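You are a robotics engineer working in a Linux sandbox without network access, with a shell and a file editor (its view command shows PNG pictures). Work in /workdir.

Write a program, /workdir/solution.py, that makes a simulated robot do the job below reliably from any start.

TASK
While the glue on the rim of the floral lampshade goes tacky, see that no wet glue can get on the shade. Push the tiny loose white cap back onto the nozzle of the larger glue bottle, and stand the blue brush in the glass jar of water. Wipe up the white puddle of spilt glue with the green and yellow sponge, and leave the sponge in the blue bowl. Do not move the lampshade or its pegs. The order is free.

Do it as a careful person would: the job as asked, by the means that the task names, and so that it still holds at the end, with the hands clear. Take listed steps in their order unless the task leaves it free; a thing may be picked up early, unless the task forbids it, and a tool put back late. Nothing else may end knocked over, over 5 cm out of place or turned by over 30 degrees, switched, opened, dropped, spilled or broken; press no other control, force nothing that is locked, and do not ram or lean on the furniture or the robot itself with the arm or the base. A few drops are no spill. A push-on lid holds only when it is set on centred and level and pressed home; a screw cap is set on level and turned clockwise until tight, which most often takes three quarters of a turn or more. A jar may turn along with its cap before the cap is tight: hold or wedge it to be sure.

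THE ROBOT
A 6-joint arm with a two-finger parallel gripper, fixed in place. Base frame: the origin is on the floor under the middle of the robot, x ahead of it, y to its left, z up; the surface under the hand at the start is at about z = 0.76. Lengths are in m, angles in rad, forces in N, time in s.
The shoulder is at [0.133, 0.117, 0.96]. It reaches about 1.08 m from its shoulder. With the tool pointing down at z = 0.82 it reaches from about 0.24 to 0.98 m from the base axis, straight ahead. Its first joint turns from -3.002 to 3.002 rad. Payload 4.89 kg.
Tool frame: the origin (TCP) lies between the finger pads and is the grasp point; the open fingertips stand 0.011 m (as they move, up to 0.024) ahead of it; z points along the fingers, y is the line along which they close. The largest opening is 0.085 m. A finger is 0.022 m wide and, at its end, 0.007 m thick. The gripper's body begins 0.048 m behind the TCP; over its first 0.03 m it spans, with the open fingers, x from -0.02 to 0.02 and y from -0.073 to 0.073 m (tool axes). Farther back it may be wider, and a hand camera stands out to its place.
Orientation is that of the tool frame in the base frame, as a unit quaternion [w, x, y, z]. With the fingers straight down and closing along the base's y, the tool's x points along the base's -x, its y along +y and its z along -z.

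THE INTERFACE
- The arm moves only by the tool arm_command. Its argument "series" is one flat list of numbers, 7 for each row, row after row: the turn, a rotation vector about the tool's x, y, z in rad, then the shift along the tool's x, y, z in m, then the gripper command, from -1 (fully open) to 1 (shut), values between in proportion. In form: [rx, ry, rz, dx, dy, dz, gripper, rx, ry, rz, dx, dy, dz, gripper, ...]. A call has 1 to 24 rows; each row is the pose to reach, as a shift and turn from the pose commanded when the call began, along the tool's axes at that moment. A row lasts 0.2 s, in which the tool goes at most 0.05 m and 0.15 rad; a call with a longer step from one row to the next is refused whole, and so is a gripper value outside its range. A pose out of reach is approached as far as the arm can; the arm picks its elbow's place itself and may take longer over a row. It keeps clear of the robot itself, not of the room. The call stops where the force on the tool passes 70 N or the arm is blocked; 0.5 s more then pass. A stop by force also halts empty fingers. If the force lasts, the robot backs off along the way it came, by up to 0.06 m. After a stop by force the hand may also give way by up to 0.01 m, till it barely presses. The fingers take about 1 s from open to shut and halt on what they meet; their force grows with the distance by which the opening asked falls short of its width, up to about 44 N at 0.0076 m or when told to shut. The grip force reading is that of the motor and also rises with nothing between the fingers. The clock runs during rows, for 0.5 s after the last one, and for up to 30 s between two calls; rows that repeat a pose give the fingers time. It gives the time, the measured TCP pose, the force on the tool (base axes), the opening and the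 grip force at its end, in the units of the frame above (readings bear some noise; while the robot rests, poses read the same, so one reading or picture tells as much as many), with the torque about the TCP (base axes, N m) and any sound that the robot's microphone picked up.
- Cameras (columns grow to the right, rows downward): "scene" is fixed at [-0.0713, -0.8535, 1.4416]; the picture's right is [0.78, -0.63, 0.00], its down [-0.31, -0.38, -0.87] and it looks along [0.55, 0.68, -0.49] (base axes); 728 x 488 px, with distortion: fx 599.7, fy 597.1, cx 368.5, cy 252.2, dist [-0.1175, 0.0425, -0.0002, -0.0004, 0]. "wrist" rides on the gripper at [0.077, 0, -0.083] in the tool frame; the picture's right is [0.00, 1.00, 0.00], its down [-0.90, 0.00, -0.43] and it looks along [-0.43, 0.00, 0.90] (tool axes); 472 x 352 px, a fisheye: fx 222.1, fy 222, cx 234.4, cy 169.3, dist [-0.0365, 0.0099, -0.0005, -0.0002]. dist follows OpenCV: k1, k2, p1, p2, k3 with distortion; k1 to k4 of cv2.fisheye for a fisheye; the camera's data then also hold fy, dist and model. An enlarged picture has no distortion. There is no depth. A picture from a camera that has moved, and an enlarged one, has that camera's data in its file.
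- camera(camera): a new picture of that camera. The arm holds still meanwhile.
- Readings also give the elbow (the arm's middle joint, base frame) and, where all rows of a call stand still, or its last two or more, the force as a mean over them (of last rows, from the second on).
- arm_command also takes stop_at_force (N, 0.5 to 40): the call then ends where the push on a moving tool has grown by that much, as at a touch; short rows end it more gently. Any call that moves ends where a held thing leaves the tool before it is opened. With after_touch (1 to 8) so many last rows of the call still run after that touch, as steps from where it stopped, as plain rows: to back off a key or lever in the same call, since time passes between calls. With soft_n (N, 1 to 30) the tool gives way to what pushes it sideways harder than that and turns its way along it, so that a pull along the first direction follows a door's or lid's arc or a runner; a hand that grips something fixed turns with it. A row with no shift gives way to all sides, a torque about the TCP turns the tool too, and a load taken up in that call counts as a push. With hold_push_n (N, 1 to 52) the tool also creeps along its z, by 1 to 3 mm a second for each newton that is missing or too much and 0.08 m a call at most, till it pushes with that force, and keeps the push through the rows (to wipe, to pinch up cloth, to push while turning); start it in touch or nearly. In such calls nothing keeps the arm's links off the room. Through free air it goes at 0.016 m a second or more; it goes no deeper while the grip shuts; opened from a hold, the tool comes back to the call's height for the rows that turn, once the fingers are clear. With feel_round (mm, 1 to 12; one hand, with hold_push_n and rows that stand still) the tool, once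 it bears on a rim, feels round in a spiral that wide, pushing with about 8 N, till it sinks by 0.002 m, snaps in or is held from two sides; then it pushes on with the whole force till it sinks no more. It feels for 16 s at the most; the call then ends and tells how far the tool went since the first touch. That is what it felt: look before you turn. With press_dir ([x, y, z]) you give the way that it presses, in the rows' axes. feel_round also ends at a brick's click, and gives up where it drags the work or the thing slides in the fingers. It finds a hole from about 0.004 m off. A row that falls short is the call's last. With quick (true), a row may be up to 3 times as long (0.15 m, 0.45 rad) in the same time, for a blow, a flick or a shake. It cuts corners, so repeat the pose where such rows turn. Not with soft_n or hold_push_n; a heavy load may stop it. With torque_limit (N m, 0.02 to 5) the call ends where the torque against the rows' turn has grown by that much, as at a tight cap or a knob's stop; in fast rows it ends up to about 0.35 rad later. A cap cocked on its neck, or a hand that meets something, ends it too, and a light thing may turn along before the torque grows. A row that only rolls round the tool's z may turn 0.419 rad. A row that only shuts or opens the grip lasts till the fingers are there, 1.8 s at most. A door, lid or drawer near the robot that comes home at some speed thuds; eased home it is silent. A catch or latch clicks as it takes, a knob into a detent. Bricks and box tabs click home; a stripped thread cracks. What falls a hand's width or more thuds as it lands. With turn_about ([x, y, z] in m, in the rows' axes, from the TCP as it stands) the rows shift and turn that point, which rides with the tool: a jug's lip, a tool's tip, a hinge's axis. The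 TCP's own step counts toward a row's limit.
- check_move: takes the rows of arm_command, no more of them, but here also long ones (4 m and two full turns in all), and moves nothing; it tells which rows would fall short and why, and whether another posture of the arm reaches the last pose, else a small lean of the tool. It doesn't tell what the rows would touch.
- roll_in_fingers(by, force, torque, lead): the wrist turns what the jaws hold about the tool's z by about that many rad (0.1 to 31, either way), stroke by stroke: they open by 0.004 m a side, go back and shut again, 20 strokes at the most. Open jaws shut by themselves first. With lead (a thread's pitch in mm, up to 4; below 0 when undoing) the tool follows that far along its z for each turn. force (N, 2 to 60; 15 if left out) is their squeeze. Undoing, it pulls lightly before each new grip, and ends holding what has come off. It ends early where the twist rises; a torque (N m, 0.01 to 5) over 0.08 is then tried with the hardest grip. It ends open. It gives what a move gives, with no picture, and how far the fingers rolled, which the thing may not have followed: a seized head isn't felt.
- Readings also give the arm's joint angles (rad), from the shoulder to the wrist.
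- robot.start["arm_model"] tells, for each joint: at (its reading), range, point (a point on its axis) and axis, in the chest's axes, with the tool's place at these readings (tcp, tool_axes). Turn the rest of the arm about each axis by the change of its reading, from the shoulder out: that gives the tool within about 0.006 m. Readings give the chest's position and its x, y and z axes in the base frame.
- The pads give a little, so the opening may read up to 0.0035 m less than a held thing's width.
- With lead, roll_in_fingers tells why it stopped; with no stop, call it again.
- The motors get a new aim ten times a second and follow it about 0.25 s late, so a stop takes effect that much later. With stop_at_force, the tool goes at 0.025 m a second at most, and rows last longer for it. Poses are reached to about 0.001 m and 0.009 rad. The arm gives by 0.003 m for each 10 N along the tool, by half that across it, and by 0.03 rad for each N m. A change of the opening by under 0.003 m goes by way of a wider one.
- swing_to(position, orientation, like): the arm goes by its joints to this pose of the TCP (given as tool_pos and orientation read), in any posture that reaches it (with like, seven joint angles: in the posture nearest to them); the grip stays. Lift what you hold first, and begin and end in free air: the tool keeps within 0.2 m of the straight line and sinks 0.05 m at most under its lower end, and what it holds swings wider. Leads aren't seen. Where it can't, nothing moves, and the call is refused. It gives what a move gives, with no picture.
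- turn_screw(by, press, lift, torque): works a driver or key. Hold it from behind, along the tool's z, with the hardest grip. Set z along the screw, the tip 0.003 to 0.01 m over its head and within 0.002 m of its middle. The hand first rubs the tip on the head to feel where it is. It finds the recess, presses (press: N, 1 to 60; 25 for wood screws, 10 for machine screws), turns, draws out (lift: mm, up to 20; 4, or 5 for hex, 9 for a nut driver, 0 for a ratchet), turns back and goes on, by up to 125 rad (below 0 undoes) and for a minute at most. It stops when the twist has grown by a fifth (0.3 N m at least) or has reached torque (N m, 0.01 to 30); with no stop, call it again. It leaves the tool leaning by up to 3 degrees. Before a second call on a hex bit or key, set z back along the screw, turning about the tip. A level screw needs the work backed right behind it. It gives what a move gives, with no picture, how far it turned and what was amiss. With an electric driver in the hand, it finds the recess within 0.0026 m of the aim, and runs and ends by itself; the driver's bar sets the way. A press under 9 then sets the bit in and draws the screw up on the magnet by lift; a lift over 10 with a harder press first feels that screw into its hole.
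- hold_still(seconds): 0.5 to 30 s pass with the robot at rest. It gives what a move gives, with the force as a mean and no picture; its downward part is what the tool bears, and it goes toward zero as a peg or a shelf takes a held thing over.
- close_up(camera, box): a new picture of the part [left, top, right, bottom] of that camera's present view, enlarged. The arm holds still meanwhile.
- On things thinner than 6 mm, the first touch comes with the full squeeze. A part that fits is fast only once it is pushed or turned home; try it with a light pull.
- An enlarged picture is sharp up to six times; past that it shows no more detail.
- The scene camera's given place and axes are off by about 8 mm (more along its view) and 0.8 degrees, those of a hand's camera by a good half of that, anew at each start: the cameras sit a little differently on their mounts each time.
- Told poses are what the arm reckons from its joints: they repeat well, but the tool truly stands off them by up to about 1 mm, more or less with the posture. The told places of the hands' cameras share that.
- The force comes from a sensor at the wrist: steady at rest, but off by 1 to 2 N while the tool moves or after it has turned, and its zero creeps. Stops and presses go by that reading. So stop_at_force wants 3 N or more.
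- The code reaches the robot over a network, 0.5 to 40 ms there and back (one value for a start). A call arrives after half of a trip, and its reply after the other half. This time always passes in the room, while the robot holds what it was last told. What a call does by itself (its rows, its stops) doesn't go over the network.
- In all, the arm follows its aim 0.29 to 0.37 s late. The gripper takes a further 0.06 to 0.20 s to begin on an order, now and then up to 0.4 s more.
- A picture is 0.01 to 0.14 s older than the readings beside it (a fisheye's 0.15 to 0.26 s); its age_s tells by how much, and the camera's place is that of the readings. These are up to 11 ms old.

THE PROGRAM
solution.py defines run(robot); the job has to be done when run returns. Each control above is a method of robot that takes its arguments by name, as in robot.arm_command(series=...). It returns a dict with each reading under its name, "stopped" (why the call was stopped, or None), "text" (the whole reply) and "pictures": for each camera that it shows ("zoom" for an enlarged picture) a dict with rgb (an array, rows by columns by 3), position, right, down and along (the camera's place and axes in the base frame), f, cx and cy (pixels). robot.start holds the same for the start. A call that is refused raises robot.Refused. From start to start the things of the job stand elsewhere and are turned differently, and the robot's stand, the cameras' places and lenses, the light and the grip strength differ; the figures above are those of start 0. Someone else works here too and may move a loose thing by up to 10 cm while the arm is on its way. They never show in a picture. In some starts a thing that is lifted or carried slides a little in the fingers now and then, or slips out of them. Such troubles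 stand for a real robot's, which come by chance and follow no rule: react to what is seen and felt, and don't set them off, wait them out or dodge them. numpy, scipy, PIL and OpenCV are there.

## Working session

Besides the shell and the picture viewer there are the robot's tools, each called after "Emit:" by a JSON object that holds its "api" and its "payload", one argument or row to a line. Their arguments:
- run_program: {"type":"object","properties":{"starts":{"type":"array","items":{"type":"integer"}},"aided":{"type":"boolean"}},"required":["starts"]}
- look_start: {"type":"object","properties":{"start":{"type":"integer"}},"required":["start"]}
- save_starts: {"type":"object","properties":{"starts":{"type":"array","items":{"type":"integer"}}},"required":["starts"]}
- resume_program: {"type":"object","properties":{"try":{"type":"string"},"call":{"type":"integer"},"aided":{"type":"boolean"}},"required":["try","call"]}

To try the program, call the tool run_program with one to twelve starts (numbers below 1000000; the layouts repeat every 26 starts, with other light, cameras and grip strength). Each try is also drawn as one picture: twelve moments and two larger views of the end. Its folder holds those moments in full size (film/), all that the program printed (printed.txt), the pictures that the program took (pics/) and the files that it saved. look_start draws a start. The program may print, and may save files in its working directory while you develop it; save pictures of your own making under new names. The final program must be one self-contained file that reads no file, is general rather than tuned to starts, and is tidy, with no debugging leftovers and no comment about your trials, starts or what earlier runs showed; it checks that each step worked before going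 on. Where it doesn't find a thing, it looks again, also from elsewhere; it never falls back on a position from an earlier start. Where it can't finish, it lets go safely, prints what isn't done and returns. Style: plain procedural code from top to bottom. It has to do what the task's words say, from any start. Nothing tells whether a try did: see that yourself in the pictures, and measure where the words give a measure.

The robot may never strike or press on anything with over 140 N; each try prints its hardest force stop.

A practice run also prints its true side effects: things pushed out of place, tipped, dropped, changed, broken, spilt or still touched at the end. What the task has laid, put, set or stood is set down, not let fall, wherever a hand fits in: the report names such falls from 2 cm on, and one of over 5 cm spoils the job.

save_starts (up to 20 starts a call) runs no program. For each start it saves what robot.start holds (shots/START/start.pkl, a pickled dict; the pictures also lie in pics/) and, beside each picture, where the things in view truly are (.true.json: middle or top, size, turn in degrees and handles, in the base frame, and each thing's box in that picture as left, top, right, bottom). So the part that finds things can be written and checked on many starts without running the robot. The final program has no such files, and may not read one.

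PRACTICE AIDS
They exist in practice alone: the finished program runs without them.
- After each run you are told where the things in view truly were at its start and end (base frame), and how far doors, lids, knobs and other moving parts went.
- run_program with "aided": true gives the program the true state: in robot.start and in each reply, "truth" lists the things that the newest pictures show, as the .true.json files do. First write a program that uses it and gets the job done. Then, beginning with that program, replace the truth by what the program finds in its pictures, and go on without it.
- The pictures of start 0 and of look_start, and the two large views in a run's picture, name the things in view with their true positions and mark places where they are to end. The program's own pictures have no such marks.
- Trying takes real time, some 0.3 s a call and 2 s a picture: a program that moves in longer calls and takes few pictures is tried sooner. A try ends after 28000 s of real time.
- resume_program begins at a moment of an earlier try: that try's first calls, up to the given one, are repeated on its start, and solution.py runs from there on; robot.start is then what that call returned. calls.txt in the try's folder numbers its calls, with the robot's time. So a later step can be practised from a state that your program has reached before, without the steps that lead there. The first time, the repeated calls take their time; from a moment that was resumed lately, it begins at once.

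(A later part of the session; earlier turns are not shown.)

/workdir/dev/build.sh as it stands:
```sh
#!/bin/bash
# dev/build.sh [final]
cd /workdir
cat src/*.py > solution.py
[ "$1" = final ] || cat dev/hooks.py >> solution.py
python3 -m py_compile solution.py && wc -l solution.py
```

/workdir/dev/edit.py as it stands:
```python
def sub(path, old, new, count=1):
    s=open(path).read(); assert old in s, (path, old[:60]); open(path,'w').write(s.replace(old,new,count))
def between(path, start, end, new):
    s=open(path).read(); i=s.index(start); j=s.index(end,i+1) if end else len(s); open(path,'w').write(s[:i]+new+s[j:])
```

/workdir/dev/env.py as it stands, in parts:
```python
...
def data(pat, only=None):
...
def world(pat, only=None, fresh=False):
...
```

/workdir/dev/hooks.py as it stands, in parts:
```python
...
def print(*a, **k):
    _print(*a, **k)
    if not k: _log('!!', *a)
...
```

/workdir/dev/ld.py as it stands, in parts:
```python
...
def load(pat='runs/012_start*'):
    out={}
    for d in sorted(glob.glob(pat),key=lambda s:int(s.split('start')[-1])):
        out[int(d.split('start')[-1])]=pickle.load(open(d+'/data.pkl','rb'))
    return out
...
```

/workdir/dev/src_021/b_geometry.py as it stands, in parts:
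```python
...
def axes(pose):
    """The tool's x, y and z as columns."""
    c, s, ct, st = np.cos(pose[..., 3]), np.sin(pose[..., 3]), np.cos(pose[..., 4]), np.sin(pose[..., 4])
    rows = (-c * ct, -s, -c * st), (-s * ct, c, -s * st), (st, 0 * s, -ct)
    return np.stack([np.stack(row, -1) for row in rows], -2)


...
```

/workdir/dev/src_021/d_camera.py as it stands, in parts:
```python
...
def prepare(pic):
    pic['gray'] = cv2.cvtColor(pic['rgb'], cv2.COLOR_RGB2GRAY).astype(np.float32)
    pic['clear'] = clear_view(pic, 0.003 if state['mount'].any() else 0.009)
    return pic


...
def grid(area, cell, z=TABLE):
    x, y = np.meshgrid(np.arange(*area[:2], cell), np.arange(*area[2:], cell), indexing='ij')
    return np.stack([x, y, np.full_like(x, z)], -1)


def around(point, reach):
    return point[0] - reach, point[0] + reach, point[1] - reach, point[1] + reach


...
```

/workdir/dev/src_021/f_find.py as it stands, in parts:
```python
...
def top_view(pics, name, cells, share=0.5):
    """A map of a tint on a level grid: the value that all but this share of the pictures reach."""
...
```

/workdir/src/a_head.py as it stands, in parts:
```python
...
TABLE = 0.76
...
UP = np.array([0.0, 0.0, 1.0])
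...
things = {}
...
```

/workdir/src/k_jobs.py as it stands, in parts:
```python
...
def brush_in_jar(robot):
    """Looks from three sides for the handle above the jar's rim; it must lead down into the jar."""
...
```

```bash
cd /workdir; cat dev/hooks.py dev/t24.py dev/env.py dev/edit.py dev/lg.sh dev/faults.py
```

```text
# ======================= development hooks (not part of the final program)
import pickle as _pickle, time as _time, traceback as _tb
_TN = {'bowl': 'water bowl', 'jar': 'brush jar', 'bottle': 'large glue bottle', 'cap': 'nozzle cap', 'sponge': 'sponge', 'brush': 'glue brush'}
_D = {'truth': {}, 'records': [], 'pics': [], 'zooms': [], 'photos': [], 'last': {}, 'inhand': None}
_LOG = open('log.txt', 'w')
def _log(*a):
    print('%6.1f' % state['reply'].get('t', 0), *a, file=_LOG, flush=True)
def _r(v, k=1000): return np.round(np.asarray(v, float) * k, 1).tolist()
def _slim(p): return {k: v for k, v in p.items() if k in ('position', 'right', 'down', 'along', 'f', 'cx', 'cy', 'fy', 'dist', 'model', 'rgb', 'pose', 'hand')}
class _Robot:
    def __init__(s, r): s._r = r; s.start = r.start; s.Refused = r.Refused; s.n = 0
    def __getattr__(s, n):
        f = getattr(s._r, n)
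        def g(**k):
            r = f(**k); s.n += 1
            if n == 'arm_command':
                _log('  #%d rows %d' % (s.n, len(k['series']) // 7), r['tool_pos'], 'F', r['contact_force'], 'w', r['grip_width'], 'gf', r['gripper_force'], (r['stopped'] or '')[:150], r.get('heard') or '')
            if n == 'check_move' and 'would fall short' in r: _log('   short', str(r['would fall short'])[:200])
            for t in r.get('truth') or []:
                _D['truth'][t['name']] = t
                if t['name'] == 'peg lever':
                    key = tuple(np.round(np.array(t['pivot']) / 0.02).astype(int)); o = _D.setdefault('pegs', {}).get(key)
                    if o is not None and (abs(o['now'] - t['now']) > 0.5 or np.abs(np.array(o['pivot']) - t['pivot']).max() > 0.0015): _log('    PEG', o['pivot'], o['now'], '->', t['pivot'], t['now'], s.n)
                    _D['pegs'][key] = t
                c = np.array(t['centre']); held = state.get('held')
                if held and _TN[held['name']] == t['name']:
                    _D['last'].pop(t['name'], None); continue
                if t['name'] in _TN.values() or t['name'] in ('tucking tool', 'double-sided tape roll', 'floral lampshade', 'lampshade kit box'):
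                    o = _D['last'].get(t['name'])
                    if o is None or np.linalg.norm(o - c) > 0.0025:
                        if o is not None: _log('    MOVED', t['name'], o.tolist(), '->', t['centre'], 'yaw', t.get('yaw'), 'tilt', t.get('tilt'), 'call', s.n, n)
                        _D['last'][t['name']] = c
            return r
        return g
_print = print
def print(*a, **k):
    _print(*a, **k)
    if not k: _log('!!', *a)
def _err(name):
    t = _D['truth'].get(_TN.get(name)); th = things.get(name)
    if not t or not th: return ''
    mid = th['at'] + (SHAPES[name][-1][0] / 2 * th['axis'] if name in ('cap', 'brush') else 0)
    return 'err %s' % _r((mid - t['centre'])[:3 if name in ('cap', 'brush') else 2])
_fit_round = fit_round
def fit_round(*a, **k):
    r = _fit_round(*a, **k); state['fits'] = (state.get('fits') or []) + [r['fit']]; return r
_enlarge = enlarge
def enlarge(robot, *a, **k):
    z = _enlarge(robot, *a, **k)
    _D['zooms'].append(dict(_slim(z), n=robot.n, truth=dict(_D['truth']), held=state['held'] and dict(state['held']))); return z
_photo = photo
def photo(robot):
    z = _photo(robot)
    held = state['held']
    if held:
        t = _D['truth'].get(_TN[held['name']]); p, R = measured()
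        if t:
            mid = held['at'] + (SHAPES[held['name']][-1][0] / 2 * held['axis'] if held['name'] != 'sponge' else 0.016 * np.array([0, 0, -1]))
            _log('    in hand', held['name'], 'off', _r(R.T @ (np.array(t['centre']) - p[:3]) - mid), 'tilt', t.get('tilt'), 'yaw', t.get('yaw'), 'hand', np.round(np.degrees(p[3:])).tolist(), 'n', robot.n)
    if held and held['name'] == 'cap' and state['pose'][2] > 0.95: _D['photos'].append(dict(_slim(z), n=robot.n, truth=dict(_D['truth']), held=dict(held))); enlarge(robot, z, state['pose'][:3] + 0.012 * state['frame'][:, 2], 0.025)
    elif 'fixed' in state: _D['photos'].append(dict(_slim(z), n=robot.n, truth=dict(_D['truth']), held=held and dict(held)))
    return z
_refine = refine
def refine(zooms, name, *a, **k):
    before = dict(things[name]); state['fits'] = None; t = _time.process_time()
    ok = _refine(zooms, name, *a, **k)
    _log('refine', name, len(zooms), ok, None if state['fits'] is None else np.round(state['fits'], 2), _err(name), 'pose', np.round(state['pose'], 2).tolist(), 'cpu %.1f' % (_time.process_time() - t))
    _D['records'].append(dict(name=name, zooms=[_slim(z) for z in zooms], before=before, after=dict(things[name]), ok=ok, truth=dict(_D['truth']), held=state['held'] and dict(state['held'])))
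    return ok
def _wrap(fn, show=None):
    f = globals()[fn]
    def g(*a, **k):
        t = _time.process_time()
        _log('>', fn, *[x for x in a if isinstance(x, (str, int, float))])
        r = f(*a, **k)
        if show: _log('<', fn, show(r), 'cpu %.1f' % (_time.process_time() - t))
        return r
    g.__name__ = fn; globals()[fn] = g
for _f in ('search', 'measure', 'rub', 'wipe_puddle', 'cap_bottle', 'stand_brush', 'close_on', 'let_go', 'recover', 'leave_sponge', 'press_cap', 'set_aside', 'confirm'): _wrap(_f)
_wrap('glue_left', len); _wrap('sponge_in_bowl', str); _wrap('set_down'); _wrap('brush_in_jar', lambda r: (r, 'brush' in things and _err('brush')))
_wrap('choose', lambda p: '%s gap %s' % (np.round(p, 3).tolist(), ''))
_wrap('calibrate', lambda e: '%s res %.2f' % (_r(state['mount']), e * 1000))
_map = map_obstacles
def map_obstacles(pics):
    _map(pics); _D['pics'] = [_slim(p) for p in pics]; _D['truth0'] = dict(_D['truth'])
    _log('things', {n: (round(float(t['score']), 2), _err(n)) for n, t in things.items()})
_run = run
import sys as _sys
_F = []
_follow = follow
def follow(robot, poses, **o):
    h = state['held']; callers = [_sys._getframe(i).f_code.co_name for i in (1, 2, 3)]
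    for f in list(_F):
        if f[0] == 'drop' and h and h['name'] == f[1] and f[2] in callers and (len(poses) > 2):
            _F.remove(f); _follow(robot, poses[:max(1, int(len(poses) * float(f[3])))], **o)
            robot.arm_command(series=[0] * 6 + [1 - 2 * min(state['reply']['grip_width'] + 0.022, WIDE) / WIDE])
            note(robot.arm_command(series=[0] * 6 + [1 - 2 * state['opening'] / WIDE])); _log('FAULT', f, state['pose'], 'slipped', slipped())
            return 'the thing has left the fingers'
        if f[0] == 'place' and h and h['name'] == f[1] and 'travel' in callers:
            _F.remove(f); ref = np.array(_D['truth'][f[2].replace('_', ' ')]['centre']); tgt = np.r_[ref[:2] + (float(f[3]), float(f[4])), TABLE + float(f[5])]
            ps = pose_for(tgt, h['at'] + SHAPES[h['name']][-1][0] / 2 * h['axis'], YAWS, h['tilt'] + float(f[6]))
            travel(robot, choose(robot, ps, rate(ps, hand_spheres(0.03), [], 0) + 5 * np.abs(wrap(YAWS - float(f[7]))), 0))
            robot.arm_command(series=[0] * 6 + [0.0]); robot.hold_still(seconds=1.5); note(robot.arm_command(series=[0] * 6 + [1])); _log('FAULT', f, np.round(state['pose'], 2))
            return 'the thing has left the fingers'
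        if f[0] == 'weak' and o.get('stop_at_force') == 22:
            _F.remove(f); _log('FAULT', f); return 'force'
    return _follow(robot, poses, **o)
_hover = hover_over
def hover_over(robot, name, plan, lift):
    h = state['held']
    for f in list(_F):
        if f[0] == 'moved' and f[1] == name:
            _F.remove(f); things[name] = dict(things[name], at=things[name]['at'] + (float(f[2]), float(f[3]), 0)); _log('FAULT', f)
        if f[0] == 'slide' and h and f[1] == h['name']:
            _F.remove(f); piv = h['at'] + PINCHED_AT[h['name']][0] * h['axis']; R = Rotation.from_rotvec([0, np.radians(float(f[4])), 0]).as_matrix()
            h['at'], h['axis'] = piv + R @ (h['at'] - piv) + (float(f[2]), 0, float(f[3])), R @ h['axis']; _log('FAULT', f)
    return _hover(robot, name, plan, lift)
def run(robot):
    _F.extend(f.split(',') for f in globals().get('_FAULTS', {}).get(round(float(robot.start['pictures']['scene']['position'][0]), 4), []))
    for f in _F:
        if f[0] == 'skip':
            for n in f[1:]: globals()[n] = (lambda: lambda robot: None)()
    try:
        _run(_Robot(robot))
    except Exception:
        print(_tb.format_exc()[-600:]); _log(_tb.format_exc())
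    _pickle.dump(dict(start=robot.start, pics=_D['pics'], truth=_D.get('truth0'), records=_D['records'], zooms=_D['zooms'], photos=_D['photos'], mount=state['mount'], gain=state.get('gain')), open('data.pkl', 'wb'))
exec(open('/workdir/dev/env.py').read())
for s,D in world('runs/021_start8'):
    things['cap']={'at':np.array([0.63228449,-0.20838987,0.7675]),'axis':np.array([0.45554,-0.890215,0])}
    t=time.time(); p=plan_pinch(Fake(),'cap',0.07); print(p.round(3),in_hand(things['cap'],p),time.time()-t)
    state['held']=dict(in_hand(things.pop('cap'),p),name='cap',tilt=p[4]); state['pose']=shifted(p,0.06*UP); state['frame']=axes(p)
    travel=lambda r,g: print('to',g.round(3)); set_down=lambda r:0
    t=time.time(); set_aside(Fake()); print(time.time()-t); state['held']=None
for s,D in world('runs/019_start*',fresh=True):
    TN = {'bowl': 'water bowl', 'jar': 'brush jar', 'bottle': 'large glue bottle', 'cap': 'nozzle cap', 'sponge': 'sponge', 'brush': 'glue brush'}
    e=[np.linalg.norm((things[n]['at']+(0.0925*things[n]['axis'] if n=='brush' else 0)-D['truth'][TN[n]]['centre'])[:2])*1000 for n in TN]
    t=time.time(); p=plan_pinch(Fake(),'brush',0.07); q=plan_pinch(Fake(),'cap',0.07); print(s,np.round(e,1),p.round(3),q.round(3),'%.1f'%(time.time()-t))
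    # in-jar check on the stored last looks
    ph=[prepare(dict(p)) for p in D['photos']]; i=max(k for k,p in enumerate(ph) if p['held']); look_round=lambda *a: ph[i+1:i+4]
    r=brush_in_jar(None); b=things['brush']; print('    ',r,((b['at']+0.0925*b['axis']-ph[i+3]['truth']['glue brush']['centre'])*1000).round(1))
"""exec this: loads src parts, gives data(pattern) generator with calibrated pics"""
import glob, pickle, os, time, sys
sys.path.insert(0,'/workdir/dev')
from ld import grid as sheet
for _f in sorted(glob.glob('/workdir/src/*.py')): exec(compile(open(_f).read(),_f,'exec'))
def data(pat, only=None):
    for d in sorted(glob.glob(pat),key=lambda s:int(s.split('start')[-1])):
        s=int(d.split('start')[-1])
        if only and s not in only: continue
        D=pickle.load(open(d+'/data.pkl','rb')); state.clear(); things.clear(); state['held']=None; state['last']={}; state['failed']=[]
        state['arm']=measure_arm(D['start'])
        for p in D['pics']:
            if 'pose' not in p:
                R=p['R']; p['pose']=np.r_[p['p'],np.arctan2(-R[0,1],R[1,1]),np.arctan2(R[2,0],-R[2,2])]; p['width']=0.085
            if 'hand' not in p: p['hand']=hand_spheres(p['width'])[:-2]
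        if 'mount' in D and int(d.split('/')[-1][:3])>16: state['mount']=D['mount']
        elif os.path.exists(d+'/mount2.npy'): state['mount']=np.load(d+'/mount2.npy')
        else:
            state['mount']=np.zeros(6); t=time.time(); e=calibrate([prepare(p) for p in D['pics']]); np.save(d+'/mount2.npy',state['mount'])
            print('calibrated',s,np.round(state['mount']*1000,1),'%.2f'%(e*1000),'%.1fs'%(time.time()-t))
        for p in D['pics']: prepare(p)
        yield s,D
def turbo(v,lo,hi):
    return cv2.applyColorMap(np.clip((v-lo)/(hi-lo)*255,0,255).astype(np.uint8),cv2.COLORMAP_TURBO)[...,::-1].copy()
class Fake:
    class Refused(Exception): pass
    def check_move(s,series): return {}
def world(pat, only=None, fresh=False):
    for d in sorted(glob.glob(pat),key=lambda s:int(s.split('start')[-1])):
        if only and int(d.split('start')[-1]) not in only: continue
        for s,D in data(d):
            pics=D['pics']; balance_colours(pics)
            if os.path.exists(d+'/world.pkl') and not fresh:
                things.update(pickle.load(open(d+'/world.pkl','rb'))[1])
            else:
                for name in ('bottle','jar','bowl','sponge','brush','cap','puddle'):
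                    for g in spot(pics,name)[:1]: things[name]=g
                pickle.dump((None,dict(things)),open(d+'/world.pkl','wb'))
            map_obstacles(pics)
            state.update(pose=np.array([0.5,-0.4,1.1,0,0.]),opening=0.036,reply={'grip_width':0.036}); state['frame']=axes(state['pose'])
            yield s,D
def sub(path, old, new, count=1):
    s=open(path).read(); assert old in s, (path, old[:60]); open(path,'w').write(s.replace(old,new,count))
def between(path, start, end, new):
    s=open(path).read(); i=s.index(start); j=s.index(end,i+1) if end else len(s); open(path,'w').write(s[:i]+new+s[j:])
#!/bin/bash
# dev/lg.sh run_folder [width]: short log
grep -v ' #\|choose\|> close_on\|> let_go\|> glue_left\|calibrate' runs/$1/log.txt | sed 's/np.float64//g; s/ pose \[/ @[/' | cut -c1-${2:-150}
import sys,pickle
F={}
for a in sys.argv[1:]:
    s,*fs=a.split(':'); F[round(float(pickle.load(open(f'/workdir/shots/{s}/start.pkl','rb'))['pictures']['scene']['position'][0]),4)]=fs
assert len(F)==len(sys.argv)-1
open('/workdir/solution.py','a').write(f'\n_FAULTS = {F!r}\n')
```

```bash
cd /workdir; python3 - <<'E'
import sys; sys.path.insert(0,'dev')
from edit import *
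between('src/k_jobs.py',"    levels = [grid(around(jar, 0.07)","    if len(handle) < 3:",
"""    handle = []
    for height in np.arange(0.105, 0.16, 0.01):
        cells = grid(around(jar, 0.07), 0.001, TABLE + height)
        blue = top_view(pics, 'blue', cells, 0) + top_view(pics, 'blue', cells, 0.5)
        if blue.max() > 0.5:
            handle.append(cells[blue > 0.8 * blue.max()].mean(0))
""")
E
cat > dev/t27.py <<'E'
exec(open('/workdir/dev/env.py').read())
for pat in ('runs/019_start*','runs/020_start*','runs/021_start*'):
  for s,D in world(pat):
    ph=[prepare(dict(p)) for p in D['photos']]
    # every triple of successive empty-handed pictures aimed at the jar
    for i in range(len(ph)-2):
        t=ph[i+2]['truth']
        if any(p['held'] for p in ph[i:i+3]) or 'brush jar' not in t: continue
        jar=np.r_[t['brush jar']['centre'][:2],TABLE]
        aim=[p['pose'][:3]+axes(p['pose'])@(0.04,0,0.27-0.083) for p in ph[i:i+3]]
        if max(np.linalg.norm(a-jar-0.12*UP) for a in aim)>0.02: continue
        things['jar']={'at':jar,'axis':UP}; things.pop('brush',None); look_round=lambda *a: ph[i:i+3]
        r=brush_in_jar(None); b=things.get('brush'); print(pat[5:8],s,i,r,t['glue brush']['centre'], b and ((b['at']+0.0925*b['axis']-t['glue brush']['centre'])*1000).round(1))
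E
python3 dev/t27.py
```

```text
019 3 17 True [0.525, -0.296, 0.846] [-0.4 -1.6 -1.8]
019 9 15 True [0.569, -0.288, 0.846] [-2.   1.4 -2.1]
019 11 15 True [0.558, -0.344, 0.855] [ 0.2  0.8 -2.7]
019 12 15 True [0.529, -0.363, 0.846] [-0.4 -2.8 -0.7]
019 13 20 True [0.537, -0.277, 0.854] [-0.8 -0.2 -0.3]
019 14 15 True [0.561, -0.269, 0.858] [ 0.3 -1.4 -0.5]
019 15 15 True [0.536, -0.325, 0.854] [ 0.9 -1.8 -0.2]
019 24 17 True [0.501, -0.302, 0.858] [-0.4 -1.1 -0.5]
020 16 26 True [0.56, -0.271, 0.858] [-0.4 -1.1 -0.5]
020 17 15 False [0.571, -0.257, 0.764] None
020 17 28 True [0.578, -0.192, 0.846] [-0.6 -0.9 -0.9]
020 18 21 False [0.394, -0.358, 0.764] None
020 18 34 True [0.56, -0.267, 0.858] [-0.8 -0.5 -0.5]
020 19 146 True [0.53, -0.27, 0.846] [-3.  -0.1 -2.5]
020 20 37 True [0.551, -0.251, 0.846] [-0.6 -2.1 -1.3]
020 21 25 True [0.504, -0.247, 0.854] [-0.5 -2.4 -0.5]
021 8 28 False [0.548, -0.318, 0.764] None
021 8 43 True [0.6, -0.211, 0.854] [-2.2 -4.7 -1.7]
021 9 49 True [0.551, -0.251, 0.846] [-0.4 -1.3 -1.1]
```

```bash
cd /workdir; dev/build.sh final; grep -n "_log\|truth" solution.py | head
```

```text
1274 solution.py
```

Emit:
{"api": "run_program", "payload": {
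  "starts": [127,138]
}}

```text
start 127: the program ran to its end; ended at 513 s after 410 calls; force stops 0; side effects: none; picture: runs/022_start127/film.png
truly, at the start (base frame, m): glue nozzle middle [0.791, -0.431, 0.919], turned 74.0 degrees; glue brush middle [0.383, -0.207, 0.764], turned 66.0 degrees; brush jar middle [0.59, -0.314, 0.805], turned 32.0 degrees; sponge middle [0.62, -0.53, 0.776]; water bowl middle [0.425, -0.582, 0.783], turned 124.0 degrees; light bulb middle [0.915, 0.05, 1.087], turned -90.0 degrees; shade ring middle [0.915, 0.05, 1.03], turned -90.0 degrees; lining panel middle [0.685, -0.05, 0.76], turned -86.0 degrees; swing tag middle [0.66, 0.14, 0.76], turned -10.0 degrees; ink pad lid middle [0.67, 0.246, 0.775], turned to -0.0 degrees (shut 0.0, open 115.0); lamp switch middle [0.865, 0.05, 0.796], turned to -11.0 degrees (shut -11.0, open 11.0)
truly, at the end (base frame, m): glue nozzle middle [0.79, -0.431, 0.919], turned 74.0 degrees; glue brush middle [0.59, -0.314, 0.858], turned -100.0 degrees; brush jar middle [0.59, -0.314, 0.805], turned 32.0 degrees; sponge middle [0.417, -0.583, 0.794]; water bowl middle [0.425, -0.582, 0.783], turned 124.0 degrees; nozzle cap middle [0.79, -0.431, 0.934], turned -88.0 degrees; double-sided tape roll middle [0.7, -0.23, 0.766], turned -90.0 degrees
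truly, parts that move: ink pad lid turns from 0 (shut) to 115 (open) degrees: -0 at the start, -0 to -0 on the way, -0 at the end; lamp switch turns from -11 (shut) to 11 (open) degrees: -11 at the start, -11 to -11 on the way, -11 at the end; peg lever turns from 0 (shut) to 15 (open) degrees: 7.3 at the start, 7.3 to 7.3 on the way, 7.3 at the end; peg lever turns from 0 (shut) to 15 (open) degrees: 7.3 at the start, 7.3 to 7.3 on the way, 7.3 at the end; peg lever turns from 0 (shut) to 15 (open) degrees: 7.3 at the start, 7.3 to 7.3 on the way, 7.3 at the end; kit box lid turns from 0 (shut) to 170 (open) degrees: 0 at the start, 0 to 0 on the way, 0 at the end; peg lever turns from 0 (shut) to 15 (open) degrees: 7.3 at the start, 7.3 to 7.3 on the way, 7.3 at the end; peg lever turns from 0 (shut) to 15 (open) degrees: 7.3 at the start, 7.3 to 7.3 on the way, 7.3 at the end
Setback: a move ended early: the thing has left the fingers
Setback: a move ended early: stopped in row 13: the arm was blocked (upper arm on something outside); the commanded pose is now the measured one
Setback: a move ended early: stopped in row 11: the arm was blocked; the commanded pose is now the measured one
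Setback: a move ended early: stopped in row 11: the arm was blocked; the commanded pose is now the measured one
Setback: a move ended early: stopped in row 2: the arm was blocked; the commanded pose is now the measured one
Setback: a move ended early: stopped in row 15: the arm was blocked (upper arm on something outside); the commanded pose is now the measured one
Setback: a move ended early: stopped in row 8: the arm was blocked; the commanded pose is now the measured one
All done.

start 138: the program ran to its end; ended at 311 s after 230 calls; force stops 0; side effects: none; picture: runs/022_start138/film.png
truly, at the start (base frame, m): glue nozzle middle [0.913, -0.19, 0.919], turned 113.0 degrees; glue brush middle [0.442, -0.173, 0.764], turned -97.0 degrees; brush jar middle [0.599, -0.235, 0.805], turned -2.0 degrees; sponge middle [0.62, -0.48, 0.776]; water bowl middle [0.407, -0.462, 0.783], turned -171.0 degrees; swing tag middle [0.66, 0.19, 0.76], turned -10.0 degrees; ink pad lid middle [0.67, 0.296, 0.775], turned to -0.0 degrees (shut 0.0, open 115.0); ink pad middle [0.67, 0.3, 0.767], turned -5.0 degrees; light bulb middle [0.915, 0.1, 1.087], turned -90.0 degrees; shade ring middle [0.915, 0.1, 1.03], turned -90.0 degrees; lining panel middle [0.685, 0.0, 0.76], turned -86.0 degrees; rubber stamp middle [0.77, 0.3, 0.792], turned -75.0 degrees; lamp switch middle [0.865, 0.1, 0.796], turned to -11.0 degrees (shut -11.0, open 11.0); wooden lamp base middle [0.915, 0.1, 0.909], turned -90.0 degrees
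truly, at the end (base frame, m): glue brush middle [0.598, -0.211, 0.854], turned -90.0 degrees; brush jar middle [0.599, -0.235, 0.805], turned -2.0 degrees; sponge middle [0.407, -0.463, 0.79]; water bowl middle [0.407, -0.462, 0.783], turned -171.0 degrees; tucking tool middle [0.686, -0.382, 0.765], turned -65.0 degrees
truly, parts that move: ink pad lid turns from 0 (shut) to 115 (open) degrees: -0 at the start, -0 to -0 on the way, -0 at the end; lamp switch turns from -11 (shut) to 11 (open) degrees: -11 at the start, -11 to -11 on the way, -11 at the end; peg lever turns from 0 (shut) to 15 (open) degrees: 7.3 at the start, 7.3 to 7.3 on the way, 7.3 at the end; peg lever turns from 0 (shut) to 15 (open) degrees: 7.3 at the start, 7.3 to 7.3 on the way, 7.3 at the end; peg lever turns from 0 (shut) to 15 (open) degrees: 7.3 at the start, 7.3 to 7.3 on the way, 7.3 at the end; peg lever turns from 0 (shut) to 15 (open) degrees: -0 at the start, -0 to -0 on the way, -0 at the end; kit box lid turns from 0 (shut) to 170 (open) degrees: 0 at the start, 0 to 0 on the way, 0 at the end; peg lever turns from 0 (shut) to 15 (open) degrees: 7.3 at the start, 7.3 to 7.3 on the way, 7.3 at the end
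All done.
```

View /workdir/runs/022_start127/film.png

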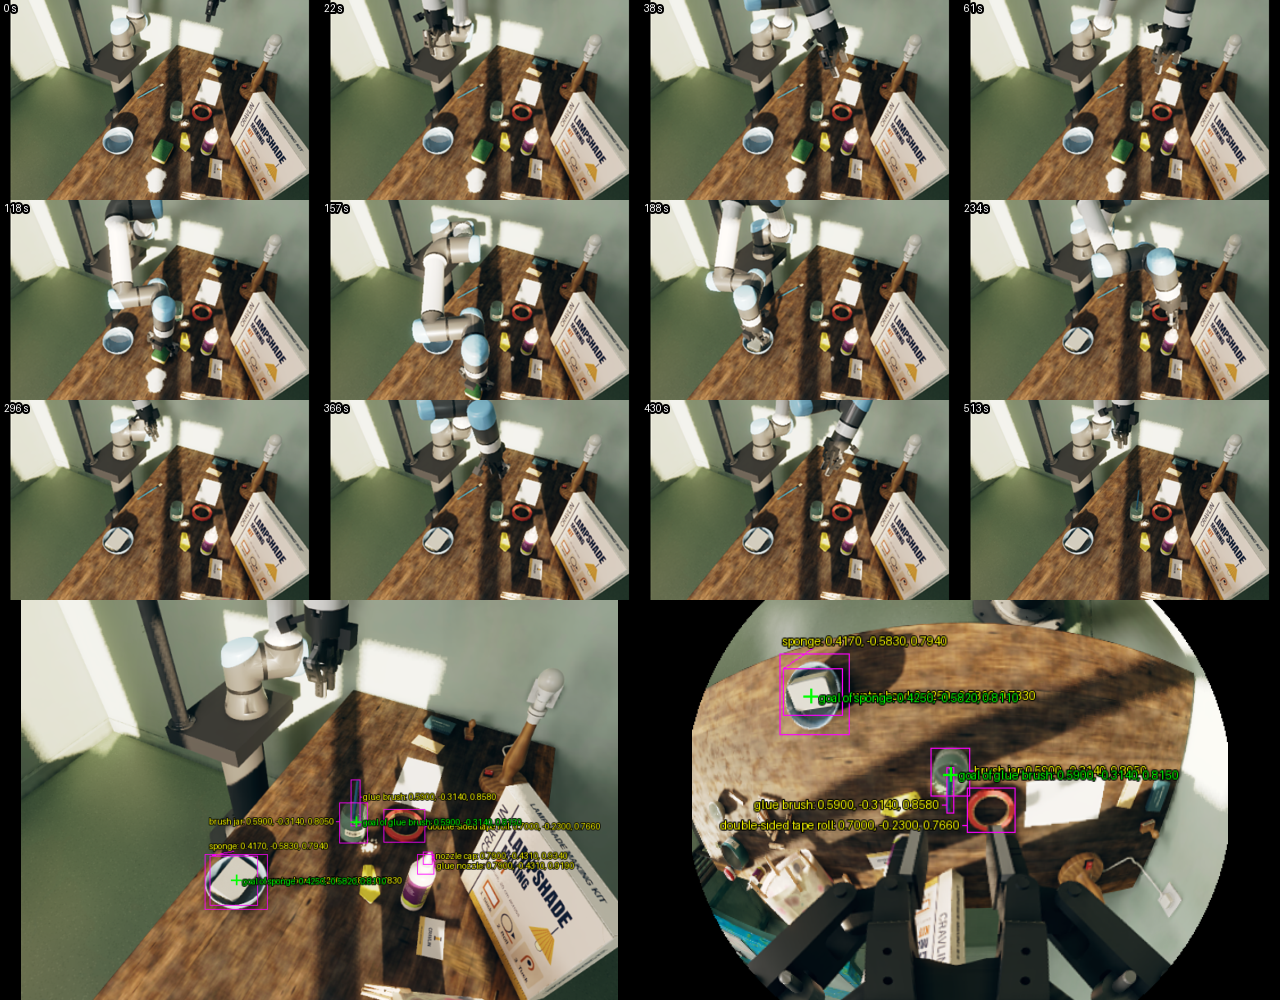

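```bash
cd /workdir; ls runs/022_start127 runs/022_start127/film; grep -n -i "block\|left the" runs/022_start127/calls.txt | cut -c1-400; head -c 1500 runs/022_start127/calls.txt
```

```text
runs/022_start127:
calls.txt
film
film.png
pics
printed.txt
solution.py

runs/022_start127/film:
00_0s.png
01_22s.png
02_38s.png
03_61s.png
04_118s.png
05_157s.png
06_188s.png
07_234s.png
08_296s.png
09_366s.png
10_430s.png
11_513s.png
1 0.9 s arm_command
2 2.6 s arm_command
3 3.6 s hold_still
4 3.7 s camera
5 4.8 s arm_command
6 5.8 s hold_still
7 5.8 s camera
8 7.9 s arm_command
9 9.0 s hold_still
10 9.0 s camera
11 10.1 s arm_command
12 11.2 s hold_still
13 11.2 s camera
14 13.3 s arm_command
15 14.3 s hold_still
16 14.4 s camera
17 15.5 s arm_command
18 16.5 s hold_still
19 16.5 s camera
20 18.4 s arm_command
21 19.4 s hold_still
22 19.5 s camera
23 20.6 s arm_command
24 21.6 s hold_still
25 21.6 s camera
26 23.5 s arm_command
27 24.6 s hold_still
28 24.6 s camera
29 25.7 s arm_command
30 26.8 s hold_still
31 26.8 s camera
32 28.7 s arm_command
33 29.7 s hold_still
34 29.8 s camera
35 30.9 s arm_command
36 31.9 s hold_still
37 31.9 s camera
38 33.6 s arm_command
39 34.7 s hold_still
40 34.7 s camera
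41 35.8 s arm_command
42 36.9 s hold_still
43 36.9 s camera
44 38.4 s arm_command
45 39.4 s hold_still
46 39.5 s camera
47 40.6 s arm_command
48 41.6 s hold_still
49 41.6 s camera
50 43.1 s arm_command
51 44.2 s hold_still
52 44.2 s camera
53 45.5 s arm_command
54 46.5 s hold_still
55 46.6 s camera
56 48.2 s arm_command
57 49.3 s hold_still
58 49.3 s camera
59 50.4 s arm_command
60 51.5 s hold_still
61 51.5 s camera
62 55.0 s arm_command
63 56.0 s hold_still
64 56.1 s camera
65 57.2 s arm_command
66 58.2 s hold_still
67 58.3 s camera
68 61.1 s arm_command
69 62.2 s hold_still
70 62.2 s camera
71 63.3 s arm_command
72 64.4 s hold_still
73 64.4 s camera
74 67.7 s arm_command
75 68.7 s hold_still
76 68.8 s came
```

```bash
cd /workdir; python3 - <<'E'
import sys; sys.path.insert(0,'dev')
from edit import *
sub('dev/hooks.py',"r.get('heard') or '')\n","r.get('heard') or '', 'q', r.get('joint angles'), 'elbow', r.get('elbow'))\n")
E
dev/build.sh; ls runs/022_start127/pics | tail -5; ls runs/022_start127/pics | wc -l
```

```text
1403 solution.py
439_wrist.png
443_wrist.json
443_wrist.png
449_wrist.json
449_wrist.png
190
```

Emit:
{"api": "run_program", "payload": {
  "starts": [127],
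  "aided": true
}}

```text
start 127: the program ran to its end; ended at 315 s after 231 calls; force stops 0; side effects: none; picture: runs/023_start127/film.png
truly, at the start (base frame, m): glue nozzle middle [0.791, -0.431, 0.919], turned 74.0 degrees; glue brush middle [0.383, -0.207, 0.764], turned 66.0 degrees; brush jar middle [0.59, -0.314, 0.805], turned 32.0 degrees; sponge middle [0.62, -0.53, 0.776]; water bowl middle [0.425, -0.582, 0.783], turned 124.0 degrees; light bulb middle [0.915, 0.05, 1.087], turned -90.0 degrees; shade ring middle [0.915, 0.05, 1.03], turned -90.0 degrees; lining panel middle [0.685, -0.05, 0.76], turned -86.0 degrees; swing tag middle [0.66, 0.14, 0.76], turned -10.0 degrees; ink pad lid middle [0.67, 0.246, 0.775], turned to -0.0 degrees (shut 0.0, open 115.0); lamp switch middle [0.865, 0.05, 0.796], turned to -11.0 degrees (shut -11.0, open 11.0)
truly, at the end (base frame, m): glue nozzle middle [0.791, -0.431, 0.919], turned 74.0 degrees; glue brush middle [0.59, -0.314, 0.858], turned -116.0 degrees; brush jar middle [0.59, -0.314, 0.805], turned 32.0 degrees; sponge middle [0.426, -0.584, 0.79]; water bowl middle [0.425, -0.582, 0.783], turned 124.0 degrees; nozzle cap middle [0.791, -0.431, 0.934], turned -89.0 degrees; double-sided tape roll middle [0.7, -0.23, 0.766], turned -90.0 degrees
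truly, parts that move: ink pad lid turns from 0 (shut) to 115 (open) degrees: -0 at the start, -0 to -0 on the way, -0 at the end; lamp switch turns from -11 (shut) to 11 (open) degrees: -11 at the start, -11 to -11 on the way, -11 at the end; peg lever turns from 0 (shut) to 15 (open) degrees: 7.3 at the start, 7.3 to 7.3 on the way, 7.3 at the end; peg lever turns from 0 (shut) to 15 (open) degrees: 7.3 at the start, 7.3 to 7.3 on the way, 7.3 at the end; peg lever turns from 0 (shut) to 15 (open) degrees: 7.3 at the start, 7.3 to 7.3 on the way, 7.3 at the end; peg lever turns from 0 (shut) to 15 (open) degrees: 7.3 at the start, 7.3 to 7.3 on the way, 7.3 at the end; kit box lid turns from 0 (shut) to 170 (open) degrees: 0 at the start, 0 to 0 on the way, 0 at the end; peg lever turns from 0 (shut) to 15 (open) degrees: 7.3 at the start, 7.3 to 7.3 on the way, 7.3 at the end
All done.
```

View /workdir/runs/022_start127/film/08_296s.png

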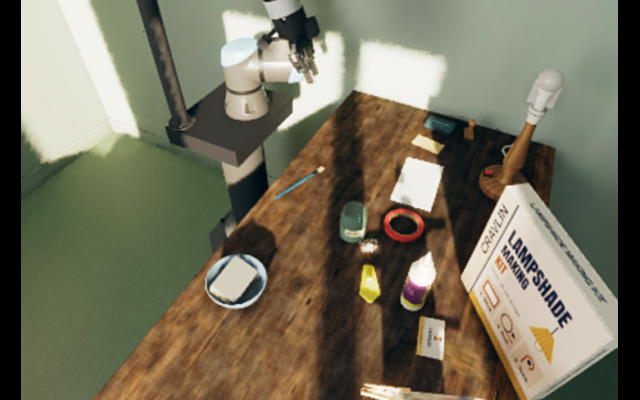

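```bash
cd /workdir; awk '{printf "%s:%s:%s ", $1,$2,substr($4,1,4)} END {print ""}' runs/022_start127/calls.txt | cut -d' ' -f150-480 | fold -w 220; python3 - <<'E'
import json,glob,numpy as np
for f in sorted(glob.glob('/workdir/runs/022_start127/pics/*.json')):
    n=int(f.split('/')[-1][:3])
    if n>165:
        j=json.load(open(f)); print(f.split('/')[-1][:-5],np.round(j['position'],2).tolist(),np.round(j['along'],2).tolist(),end=' | ')
E
```

```text
150:209.3:hold 151:209.3:came 152:209.3:clos 153:211.1:arm_ 154:211.3:chec 155:216.5:arm_ 156:217.5:hold 157:217.5:came 158:217.6:clos 159:218.1:chec 160:219.2:arm_ 161:220.1:arm_ 162:222.3:arm_ 163:223.2:arm_ 164:224.2:
hold 165:224.3:came 166:225.8:arm_ 167:226.9:arm_ 168:227.0:chec 169:229.1:arm_ 170:230.1:hold 171:230.2:came 172:230.2:clos 173:230.7:chec 174:231.6:arm_ 175:232.5:arm_ 176:233.5:hold 177:234.4:arm_ 178:238.1:arm_ 179:2
39.2:hold 180:243.2:arm_ 181:244.3:hold 182:245.2:arm_ 183:246.4:arm_ 184:247.5:arm_ 185:249.1:arm_ 186:250.2:chec 187:255.0:arm_ 188:256.0:hold 189:256.1:came 190:256.1:clos 191:258.2:chec 192:259.1:arm_ 193:260.2:arm_ 
194:263.1:arm_ 195:264.1:hold 196:265.0:arm_ 197:266.0:hold 198:266.1:came 199:268.1:arm_ 200:269.2:arm_ 201:270.3:hold 202:271.8:hold 203:273.1:arm_ 204:274.0:arm_ 205:274.1:chec 206:276.6:arm_ 207:277.6:hold 208:277.6:
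came 209:277.7:chec 210:281.4:arm_ 211:282.5:hold 212:282.5:came 213:282.6:chec 214:286.3:arm_ 215:287.3:hold 216:287.4:came 217:289.1:arm_ 218:289.1:chec 219:291.0:arm_ 220:292.1:hold 221:292.1:came 222:292.2:chec 223:2
96.0:arm_ 224:297.0:hold 225:298.6:hold 226:299.4:arm_ 227:299.5:chec 228:301.6:arm_ 229:302.7:hold 230:302.7:came 231:302.8:chec 232:306.5:arm_ 233:307.6:hold 234:307.6:came 235:307.7:chec 236:311.4:arm_ 237:312.4:hold 
238:312.5:came 239:312.7:chec 240:314.6:arm_ 241:315.7:hold 242:315.7:came 243:315.8:chec 244:319.5:arm_ 245:320.5:hold 246:320.6:came 247:320.7:chec 248:323.4:arm_ 249:324.4:hold 250:325.9:hold 251:326.8:arm_ 252:326.9:
chec 253:329.2:arm_ 254:330.2:hold 255:330.2:came 256:330.3:chec 257:334.0:arm_ 258:335.1:hold 259:335.1:came 260:335.2:chec 261:338.1:arm_ 262:339.1:hold 263:339.2:came 264:339.4:chec 265:341.3:arm_ 266:342.3:hold 267:3
42.4:came 268:342.4:chec 269:346.1:arm_ 270:347.2:hold 271:347.2:came 272:347.3:chec 273:350.1:arm_ 274:351.2:hold 275:352.7:hold 276:353.6:arm_ 277:353.7:chec 278:354.5:arm_ 279:355.6:hold 280:357.1:hold 281:358.0:arm_ 
282:358.1:chec 283:360.2:arm_ 284:361.2:hold 285:361.3:came 286:361.4:chec 287:365.1:arm_ 288:366.1:hold 289:366.2:came 290:366.3:chec 291:371.8:arm_ 292:373.4:arm_ 293:374.5:hold 294:374.5:came 295:374.8:chec 296:376.9:
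arm_ 297:377.9:hold 298:378.0:came 299:378.0:chec 300:381.5:arm_ 301:382.5:hold 302:384.1:hold 303:384.9:arm_ 304:385.0:chec 305:387.1:arm_ 306:388.1:hold 307:388.2:came 308:388.3:chec 309:392.0:arm_ 310:393.0:hold 311:3
93.1:came 312:393.1:chec 313:398.6:arm_ 314:400.3:arm_ 315:401.4:hold 316:401.4:came 317:401.6:chec 318:403.7:arm_ 319:404.8:hold 320:404.8:came 321:404.9:chec 322:407.8:arm_ 323:408.8:hold 324:408.9:came 325:408.9:chec 
326:411.0:arm_ 327:412.0:hold 328:413.6:hold 329:414.5:arm_ 330:414.6:chec 331:416.8:arm_ 332:417.9:hold 333:417.9:came 334:418.0:chec 335:421.7:arm_ 336:422.7:hold 337:422.8:came 338:422.9:chec 339:428.4:arm_ 340:430.0:
arm_ 341:431.1:hold 342:431.1:came 343:431.4:chec 344:433.5:arm_ 345:434.5:hold 346:434.6:came 347:434.6:chec 348:438.4:arm_ 349:439.5:hold 350:439.5:came 351:439.6:chec 352:443.3:arm_ 353:444.4:hold 354:444.4:came 355:4
45.9:chec 356:447.6:arm_ 357:448.7:hold 358:448.7:came 359:448.8:clos 360:448.9:chec 361:452.6:arm_ 362:453.6:hold 363:453.6:came 364:453.7:clos 365:455.3:chec 366:458.8:arm_ 367:459.9:hold 368:459.9:came 369:459.9:clos 
370:461.3:chec 371:462.2:arm_ 372:463.3:arm_ 373:466.2:arm_ 374:467.2:hold 375:468.1:arm_ 376:469.2:hold 377:469.2:came 378:471.4:arm_ 379:472.5:arm_ 380:472.6:chec 381:477.8:arm_ 382:478.8:hold 383:478.9:came 384:478.9:
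clos 385:479.4:chec 386:480.3:arm_ 387:481.3:hold 388:481.4:came 389:485.7:arm_ 390:488.8:arm_ 391:489.9:hold 392:490.7:arm_ 393:491.8:hold 394:491.8:came 395:493.3:arm_ 396:495.2:arm_ 397:495.2:chec 398:496.9:arm_ 399:4
98.0:hold 400:498.0:came 401:498.1:chec 402:501.8:arm_ 403:502.9:hold 404:502.9:came 405:503.0:chec 406:508.5:arm_ 407:510.2:arm_ 408:511.2:hold 409:511.3:came 410:512.8:arm_ 
169_wrist [0.68, -0.46, 1.13] [0.69, 0.18, -0.7] | 170_zoom [0.68, -0.46, 1.13] [0.69, 0.18, -0.7] | 174_wrist [0.79, -0.32, 1.13] [0.0, -0.71, -0.7] | 175_zoom [0.79, -0.32, 1.13] [0.0, -0.71, -0.7] | 181_wrist [0.66, -0.53, 0.93] [0.56, 0.14, -0.82] | 182_zoom [0.66, -0.53, 0.93] [0.56, 0.14, -0.82] | 190_wrist [0.65, -0.53, 0.84] [0.69, 0.18, -0.7] | 196_wrist [0.69, -0.46, 1.04] [0.69, 0.18, -0.7] | 197_zoom [0.69, -0.46, 1.04] [0.69, 0.18, -0.7] | 216_wrist [0.37, -0.24, 0.97] [0.1, 0.24, -0.97] | 217_zoom [0.37, -0.24, 0.97] [0.1, 0.24, -0.97] | 226_wrist [0.37, -0.24, 0.9] [0.1, 0.23, -0.97] | 237_wrist [0.65, -0.21, 1.12] [-0.35, -0.62, -0.7] | 241_wrist [0.47, -0.28, 1.12] [0.69, -0.19, -0.7] | 245_wrist [0.59, -0.44, 1.12] [0.0, 0.71, -0.7] | 250_wrist [0.42, -0.28, 1.13] [0.0, 0.71, -0.7] | 260_wrist [0.47, -0.35, 1.12] [0.69, 0.18, -0.7] | 264_wrist [0.59, -0.19, 1.12] [0.0, -0.71, -0.7] | 269_wrist [0.71, -0.35, 1.12] [-0.69, 0.18, -0.7] | 273_wrist [0.57, -0.16, 1.13] [-0.69, 0.18, -0.7] | 277_wrist [0.42, 0.04, 1.13] [0.0, -0.71, -0.7] | 287_wrist [0.48, -0.25, 1.12] [0.62, -0.36, -0.7] | 291_wrist [0.68, -0.23, 1.12] [-0.5, -0.5, -0.7] | 295_wrist [0.7, -0.38, 1.12] [-0.62, 0.35, -0.7] | 299_wrist [0.57, -0.16, 1.14] [-0.69, 0.18, -0.7] | 304_wrist [0.42, 0.04, 1.14] [-0.0, -0.71, -0.7] | 318_wrist [0.48, -0.25, 1.12] [0.62, -0.36, -0.7] | 323_wrist [0.56, -0.44, 1.12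] [0.18, 0.69, -0.7] | 328_wrist [0.68, -0.23, 1.12] [-0.5, -0.51, -0.7] | 332_wrist [0.53, -0.01, 1.14] [-0.5, -0.51, -0.7] | 342_wrist [0.5, -0.23, 1.12] [0.51, -0.51, -0.7] | 346_wrist [0.52, -0.43, 1.12] [0.36, 0.62, -0.7] | 351_wrist [0.7, -0.25, 1.12] [-0.62, -0.36, -0.7] | 355_wrist [0.56, -0.04, 1.13] [-0.62, -0.36, -0.7] | 360_wrist [0.38, 0.03, 1.13] [0.19, -0.69, -0.7] | 369_wrist [0.48, -0.25, 1.12] [0.62, -0.36, -0.7] | 373_wrist [0.56, -0.44, 1.12] [0.19, 0.69, -0.7] | 379_wrist [0.68, -0.22, 1.12] [-0.5, -0.51, -0.7] | 383_wrist [0.53, -0.01, 1.13] [-0.5, -0.51, -0.7] | 387_wrist [0.39, -0.1, 1.17] [0.38, -0.21, -0.9] | 391_wrist [0.38, -0.27, 1.14] [0.18, 0.69, -0.7] | 395_wrist [0.35, -0.32, 0.97] [0.19, 0.69, -0.7] | 396_zoom [0.35, -0.32, 0.97] [0.19, 0.69, -0.7] | 401_wrist [0.28, -0.15, 0.96] [0.62, -0.36, -0.7] | 402_zoom [0.28, -0.15, 0.96] [0.62, -0.36, -0.7] | 406_wrist [0.36, -0.28, 0.97] [0.08, 0.24, -0.97] | 407_zoom [0.36, -0.28, 0.97] [0.08, 0.24, -0.97] | 415_wrist [0.36, -0.28, 0.9] [0.08, 0.24, -0.97] | 422_wrist [0.62, -0.19, 1.04] [-0.25, -0.94, -0.25] | 423_zoom [0.62, -0.19, 1.04] [-0.25, -0.94, -0.25] | 427_wrist [0.63, -0.18, 1.04] [-0.25, -0.94, -0.25] | 433_wrist [0.63, -0.18, 0.93] [-0.25, -0.94, -0.25] | 439_wrist [0.63, -0.19, 1.12] [-0.18, -0.69, -0.7] | 443_wrist [0.7, -0.38, 1.12] [-0.62, 0.35, -0.7] | 449_wrist [0.46, -0.31, 1.12] [0.71, -0.0, -0.7] | 
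```

```bash
cd /workdir; ls runs/022_start127/pics | head -5; python3 - <<'E'
import pickle,numpy as np,glob
for s in range(26):
    S=pickle.load(open(f'shots/{s}/start.pkl','rb')); m=S['arm_model']
    print(s,np.round(S['pictures']['scene']['position'],2),np.round(S['pictures']['scene']['along'],2),'base',np.round(np.array(m['point'][0])+S['chest position'],3),'elbow',S['elbow'],'q',S['joint angles'][:2])
D=pickle.load(open('runs/023_start127/data.pkl','rb')); S=D['start']; print(S['pictures']['scene']['position'],S['arm_model'],S['chest position'])
E
grep -o "elbow \[[^]]*\]" runs/023_start127/log.txt | tr -d 'elbow[],' | sort -n | head -8
```

```text
000_scene.json
000_scene.png
000_wrist.json
000_wrist.png
004_wrist.json
0 [-0.07 -0.85  1.44] [ 0.55  0.68 -0.49] base [0.06 0.   0.96] elbow [0.0882, -0.0089, 1.3837] q [-0.557, 0.068]
1 [0.98 0.03 1.67] [-0.51 -0.26 -0.82] base [ 0.06 -0.    0.96] elbow [0.111, -0.0341, 1.3809] q [-0.702, 0.145]
2 [ 0.92 -0.97  1.55] [-0.44  0.58 -0.69] base [0.06 0.   0.96] elbow [0.0581, 0.011, 1.3849] q [-0.766, -0.021]
3 [ 0.64 -1.07  1.58] [-0.14  0.68 -0.72] base [0.06 0.   0.96] elbow [-0.0189, 0.0689, 1.372] q [-0.649, -0.248]
4 [ 0.02 -0.88  1.68] [ 0.45  0.44 -0.78] base [0.06 0.   0.96] elbow [0.059, 0.008, 1.3851] q [-0.363, -0.007]
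5 [1.06 0.26 1.41] [-0.59 -0.6  -0.55] base [0.06 0.   0.96] elbow [0.0312, 0.0291, 1.383] q [-0.609, -0.094]
6 [ 1.18 -0.61  1.43] [-0.77  0.35 -0.53] base [0.06 0.   0.96] elbow [0.0642, -0.013, 1.3851] q [-1.772, 0.028]
7 [ 0.99 -0.86  1.52] [-0.56  0.52 -0.65] base [0.06 0.   0.96] elbow [0.067, -0.0409, 1.3831] q [-1.58, 0.096]
8 [ 1.29 -0.51  1.44] [-0.8   0.27 -0.53] base [0.06 0.   0.96] elbow [0.0671, 0.003, 1.385] q [-1.319, -0.002]
9 [0.63 0.09 1.67] [-0.22 -0.55 -0.81] base [ 0.06 -0.    0.96] elbow [0.0719, -0.0149, 1.3851] q [-1.264, 0.042]
10 [0.8  0.08 1.69] [-0.36 -0.56 -0.74] base [0.06 0.   0.96] elbow [0.076, -0.066, 1.38] q [-1.429, 0.159]
11 [ 0.67 -0.04  1.64] [-0.37 -0.46 -0.81] base [ 0.06 -0.    0.96] elbow [0.0801, -0.0441, 1.382] q [-1.29, 0.112]
12 [ 0.9  -0.3   1.68] [-0.5  -0.14 -0.86] base [0.06 0.   0.96] elbow [0.0571, 0.04, 1.383] q [-1.318, -0.093]
13 [ 0.53 -1.22  1.49] [-0.06  0.77 -0.63] base [ 0.06 -0.    0.96] elbow [0.0289, 0.0379, 1.382] q [-0.747, -0.115]
14 [0.97 0.02 1.48] [-0.65 -0.44 -0.62] base [ 0.06 -0.    0.96] elbow [0.0539, 0.0101, 1.3851] q [-0.365, -0.023]
15 [ 0.2  -1.01  1.48] [ 0.29  0.72 -0.63] base [ 0.06 -0.    0.96] elbow [0.0721, -0.0121, 1.3851] q [-1.208, 0.037]
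16 [-0.3  -0.56  1.88] [ 0.62  0.19 -0.76] base [0.06 0.   0.96] elbow [0.109, -0.0089, 1.382] q [-0.323, 0.115]
17 [ 0.66 -1.16  1.53] [-0.15  0.72 -0.68] base [0.06 0.   0.96] elbow [0.0669, 0.0028, 1.385] q [-0.918, 0.003]
18 [ 0.7  -1.07  1.43] [-0.25  0.76 -0.6 ] base [ 0.06 -0.    0.96] elbow [0.0809, -0.02, 1.384] q [-1.028, 0.066]
19 [0.84 0.23 1.45] [-0.54 -0.65 -0.53] base [0.06 0.   0.96] elbow [0.0761, -0.0248, 1.3839] q [-1.229, 0.068]
20 [ 1.01 -0.11  1.65] [-0.59 -0.24 -0.77] base [0.06 0.   0.96] elbow [0.104, -0.003, 1.3829] q [-0.223, 0.103]
21 [-0.21 -0.7   1.67] [ 0.58  0.38 -0.72] base [0.06 0.   0.96] elbow [0.0561, 0.0271, 1.384] q [-1.161, -0.061]
22 [0.52 0.2  1.63] [-0.07 -0.63 -0.77] base [0.06 0.   0.96] elbow [0.07, 0.0191, 1.385] q [-1.712, -0.047]
23 [ 1.11 -0.84  1.39] [-0.68  0.5  -0.54] base [ 0.06 -0.    0.96] elbow [0.0701, -0.0053, 1.3849] q [-1.098, 0.021]
24 [ 1.03 -0.09  1.52] [-0.72 -0.33 -0.61] base [0.06 0.   0.96] elbow [0.0628, 0.0642, 1.3799] q [-1.506, -0.15]
25 [-0.08 -0.82  1.46] [ 0.6   0.55 -0.58] base [0.06 0.   0.96] elbow [0.0951, -0.0181, 1.3831] q [-0.644, 0.091]
[ 0.7954 -0.899   1.5334] {'at': [-0.18832, 0.06685, 0.0, 1.47149, 1.53886, 1.57062, -0.19059], 'range': [[-2.96706, 2.96706], [-1.65806, 1.95477], [0.0, 0.0], [0.03491, 2.86234], [-1.15192, 4.76475], [-2.96706, 2.96706], [-3.05433, 3.05433]], 'point': [[0.06, 0.0, 0.0], [0.0858, 0.1356, 0.0], [0.0858, 0.1356, 0.0], [0.0892, 0.0016, 0.424], [0.4741, -0.0718, 0.4368], [0.4979, 0.0529, 0.4368], [0.5961, 0.0342, 0.3368]], 'axis': [[0.0, 0.0, 1.0], [0.1873, 0.9823, 0.0], [0.0, 0.0, 0.0], [0.1873, 0.9823, 0.0], [-0.1873, -0.9823, 0.0], [-0.9823, 0.1873, -0.0004], [0.0004, 0.0, -1.0]], 'slides': [False, False, False, False, False, False, False], 'tcp': [0.5962, 0.0342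, 0.1947], 'tool_axes': [[-1.0, -0.0023, -0.0004], [-0.0023, 1.0, 0.0], [0.0004, 0.0, -1.0]]} [-0.0001, -0.0, 0.9601]
 -0.055 0.1089 1.3542
 -0.0371 0.109 1.3591
 -0.0291 0.1051 1.362
 -0.005 0.0829 1.3719
 0.052 0.0319 1.3838
 0.0689 -0.0033 1.3852
 0.0798 -0.0119 1.384
 0.081 -0.014 1.384
```

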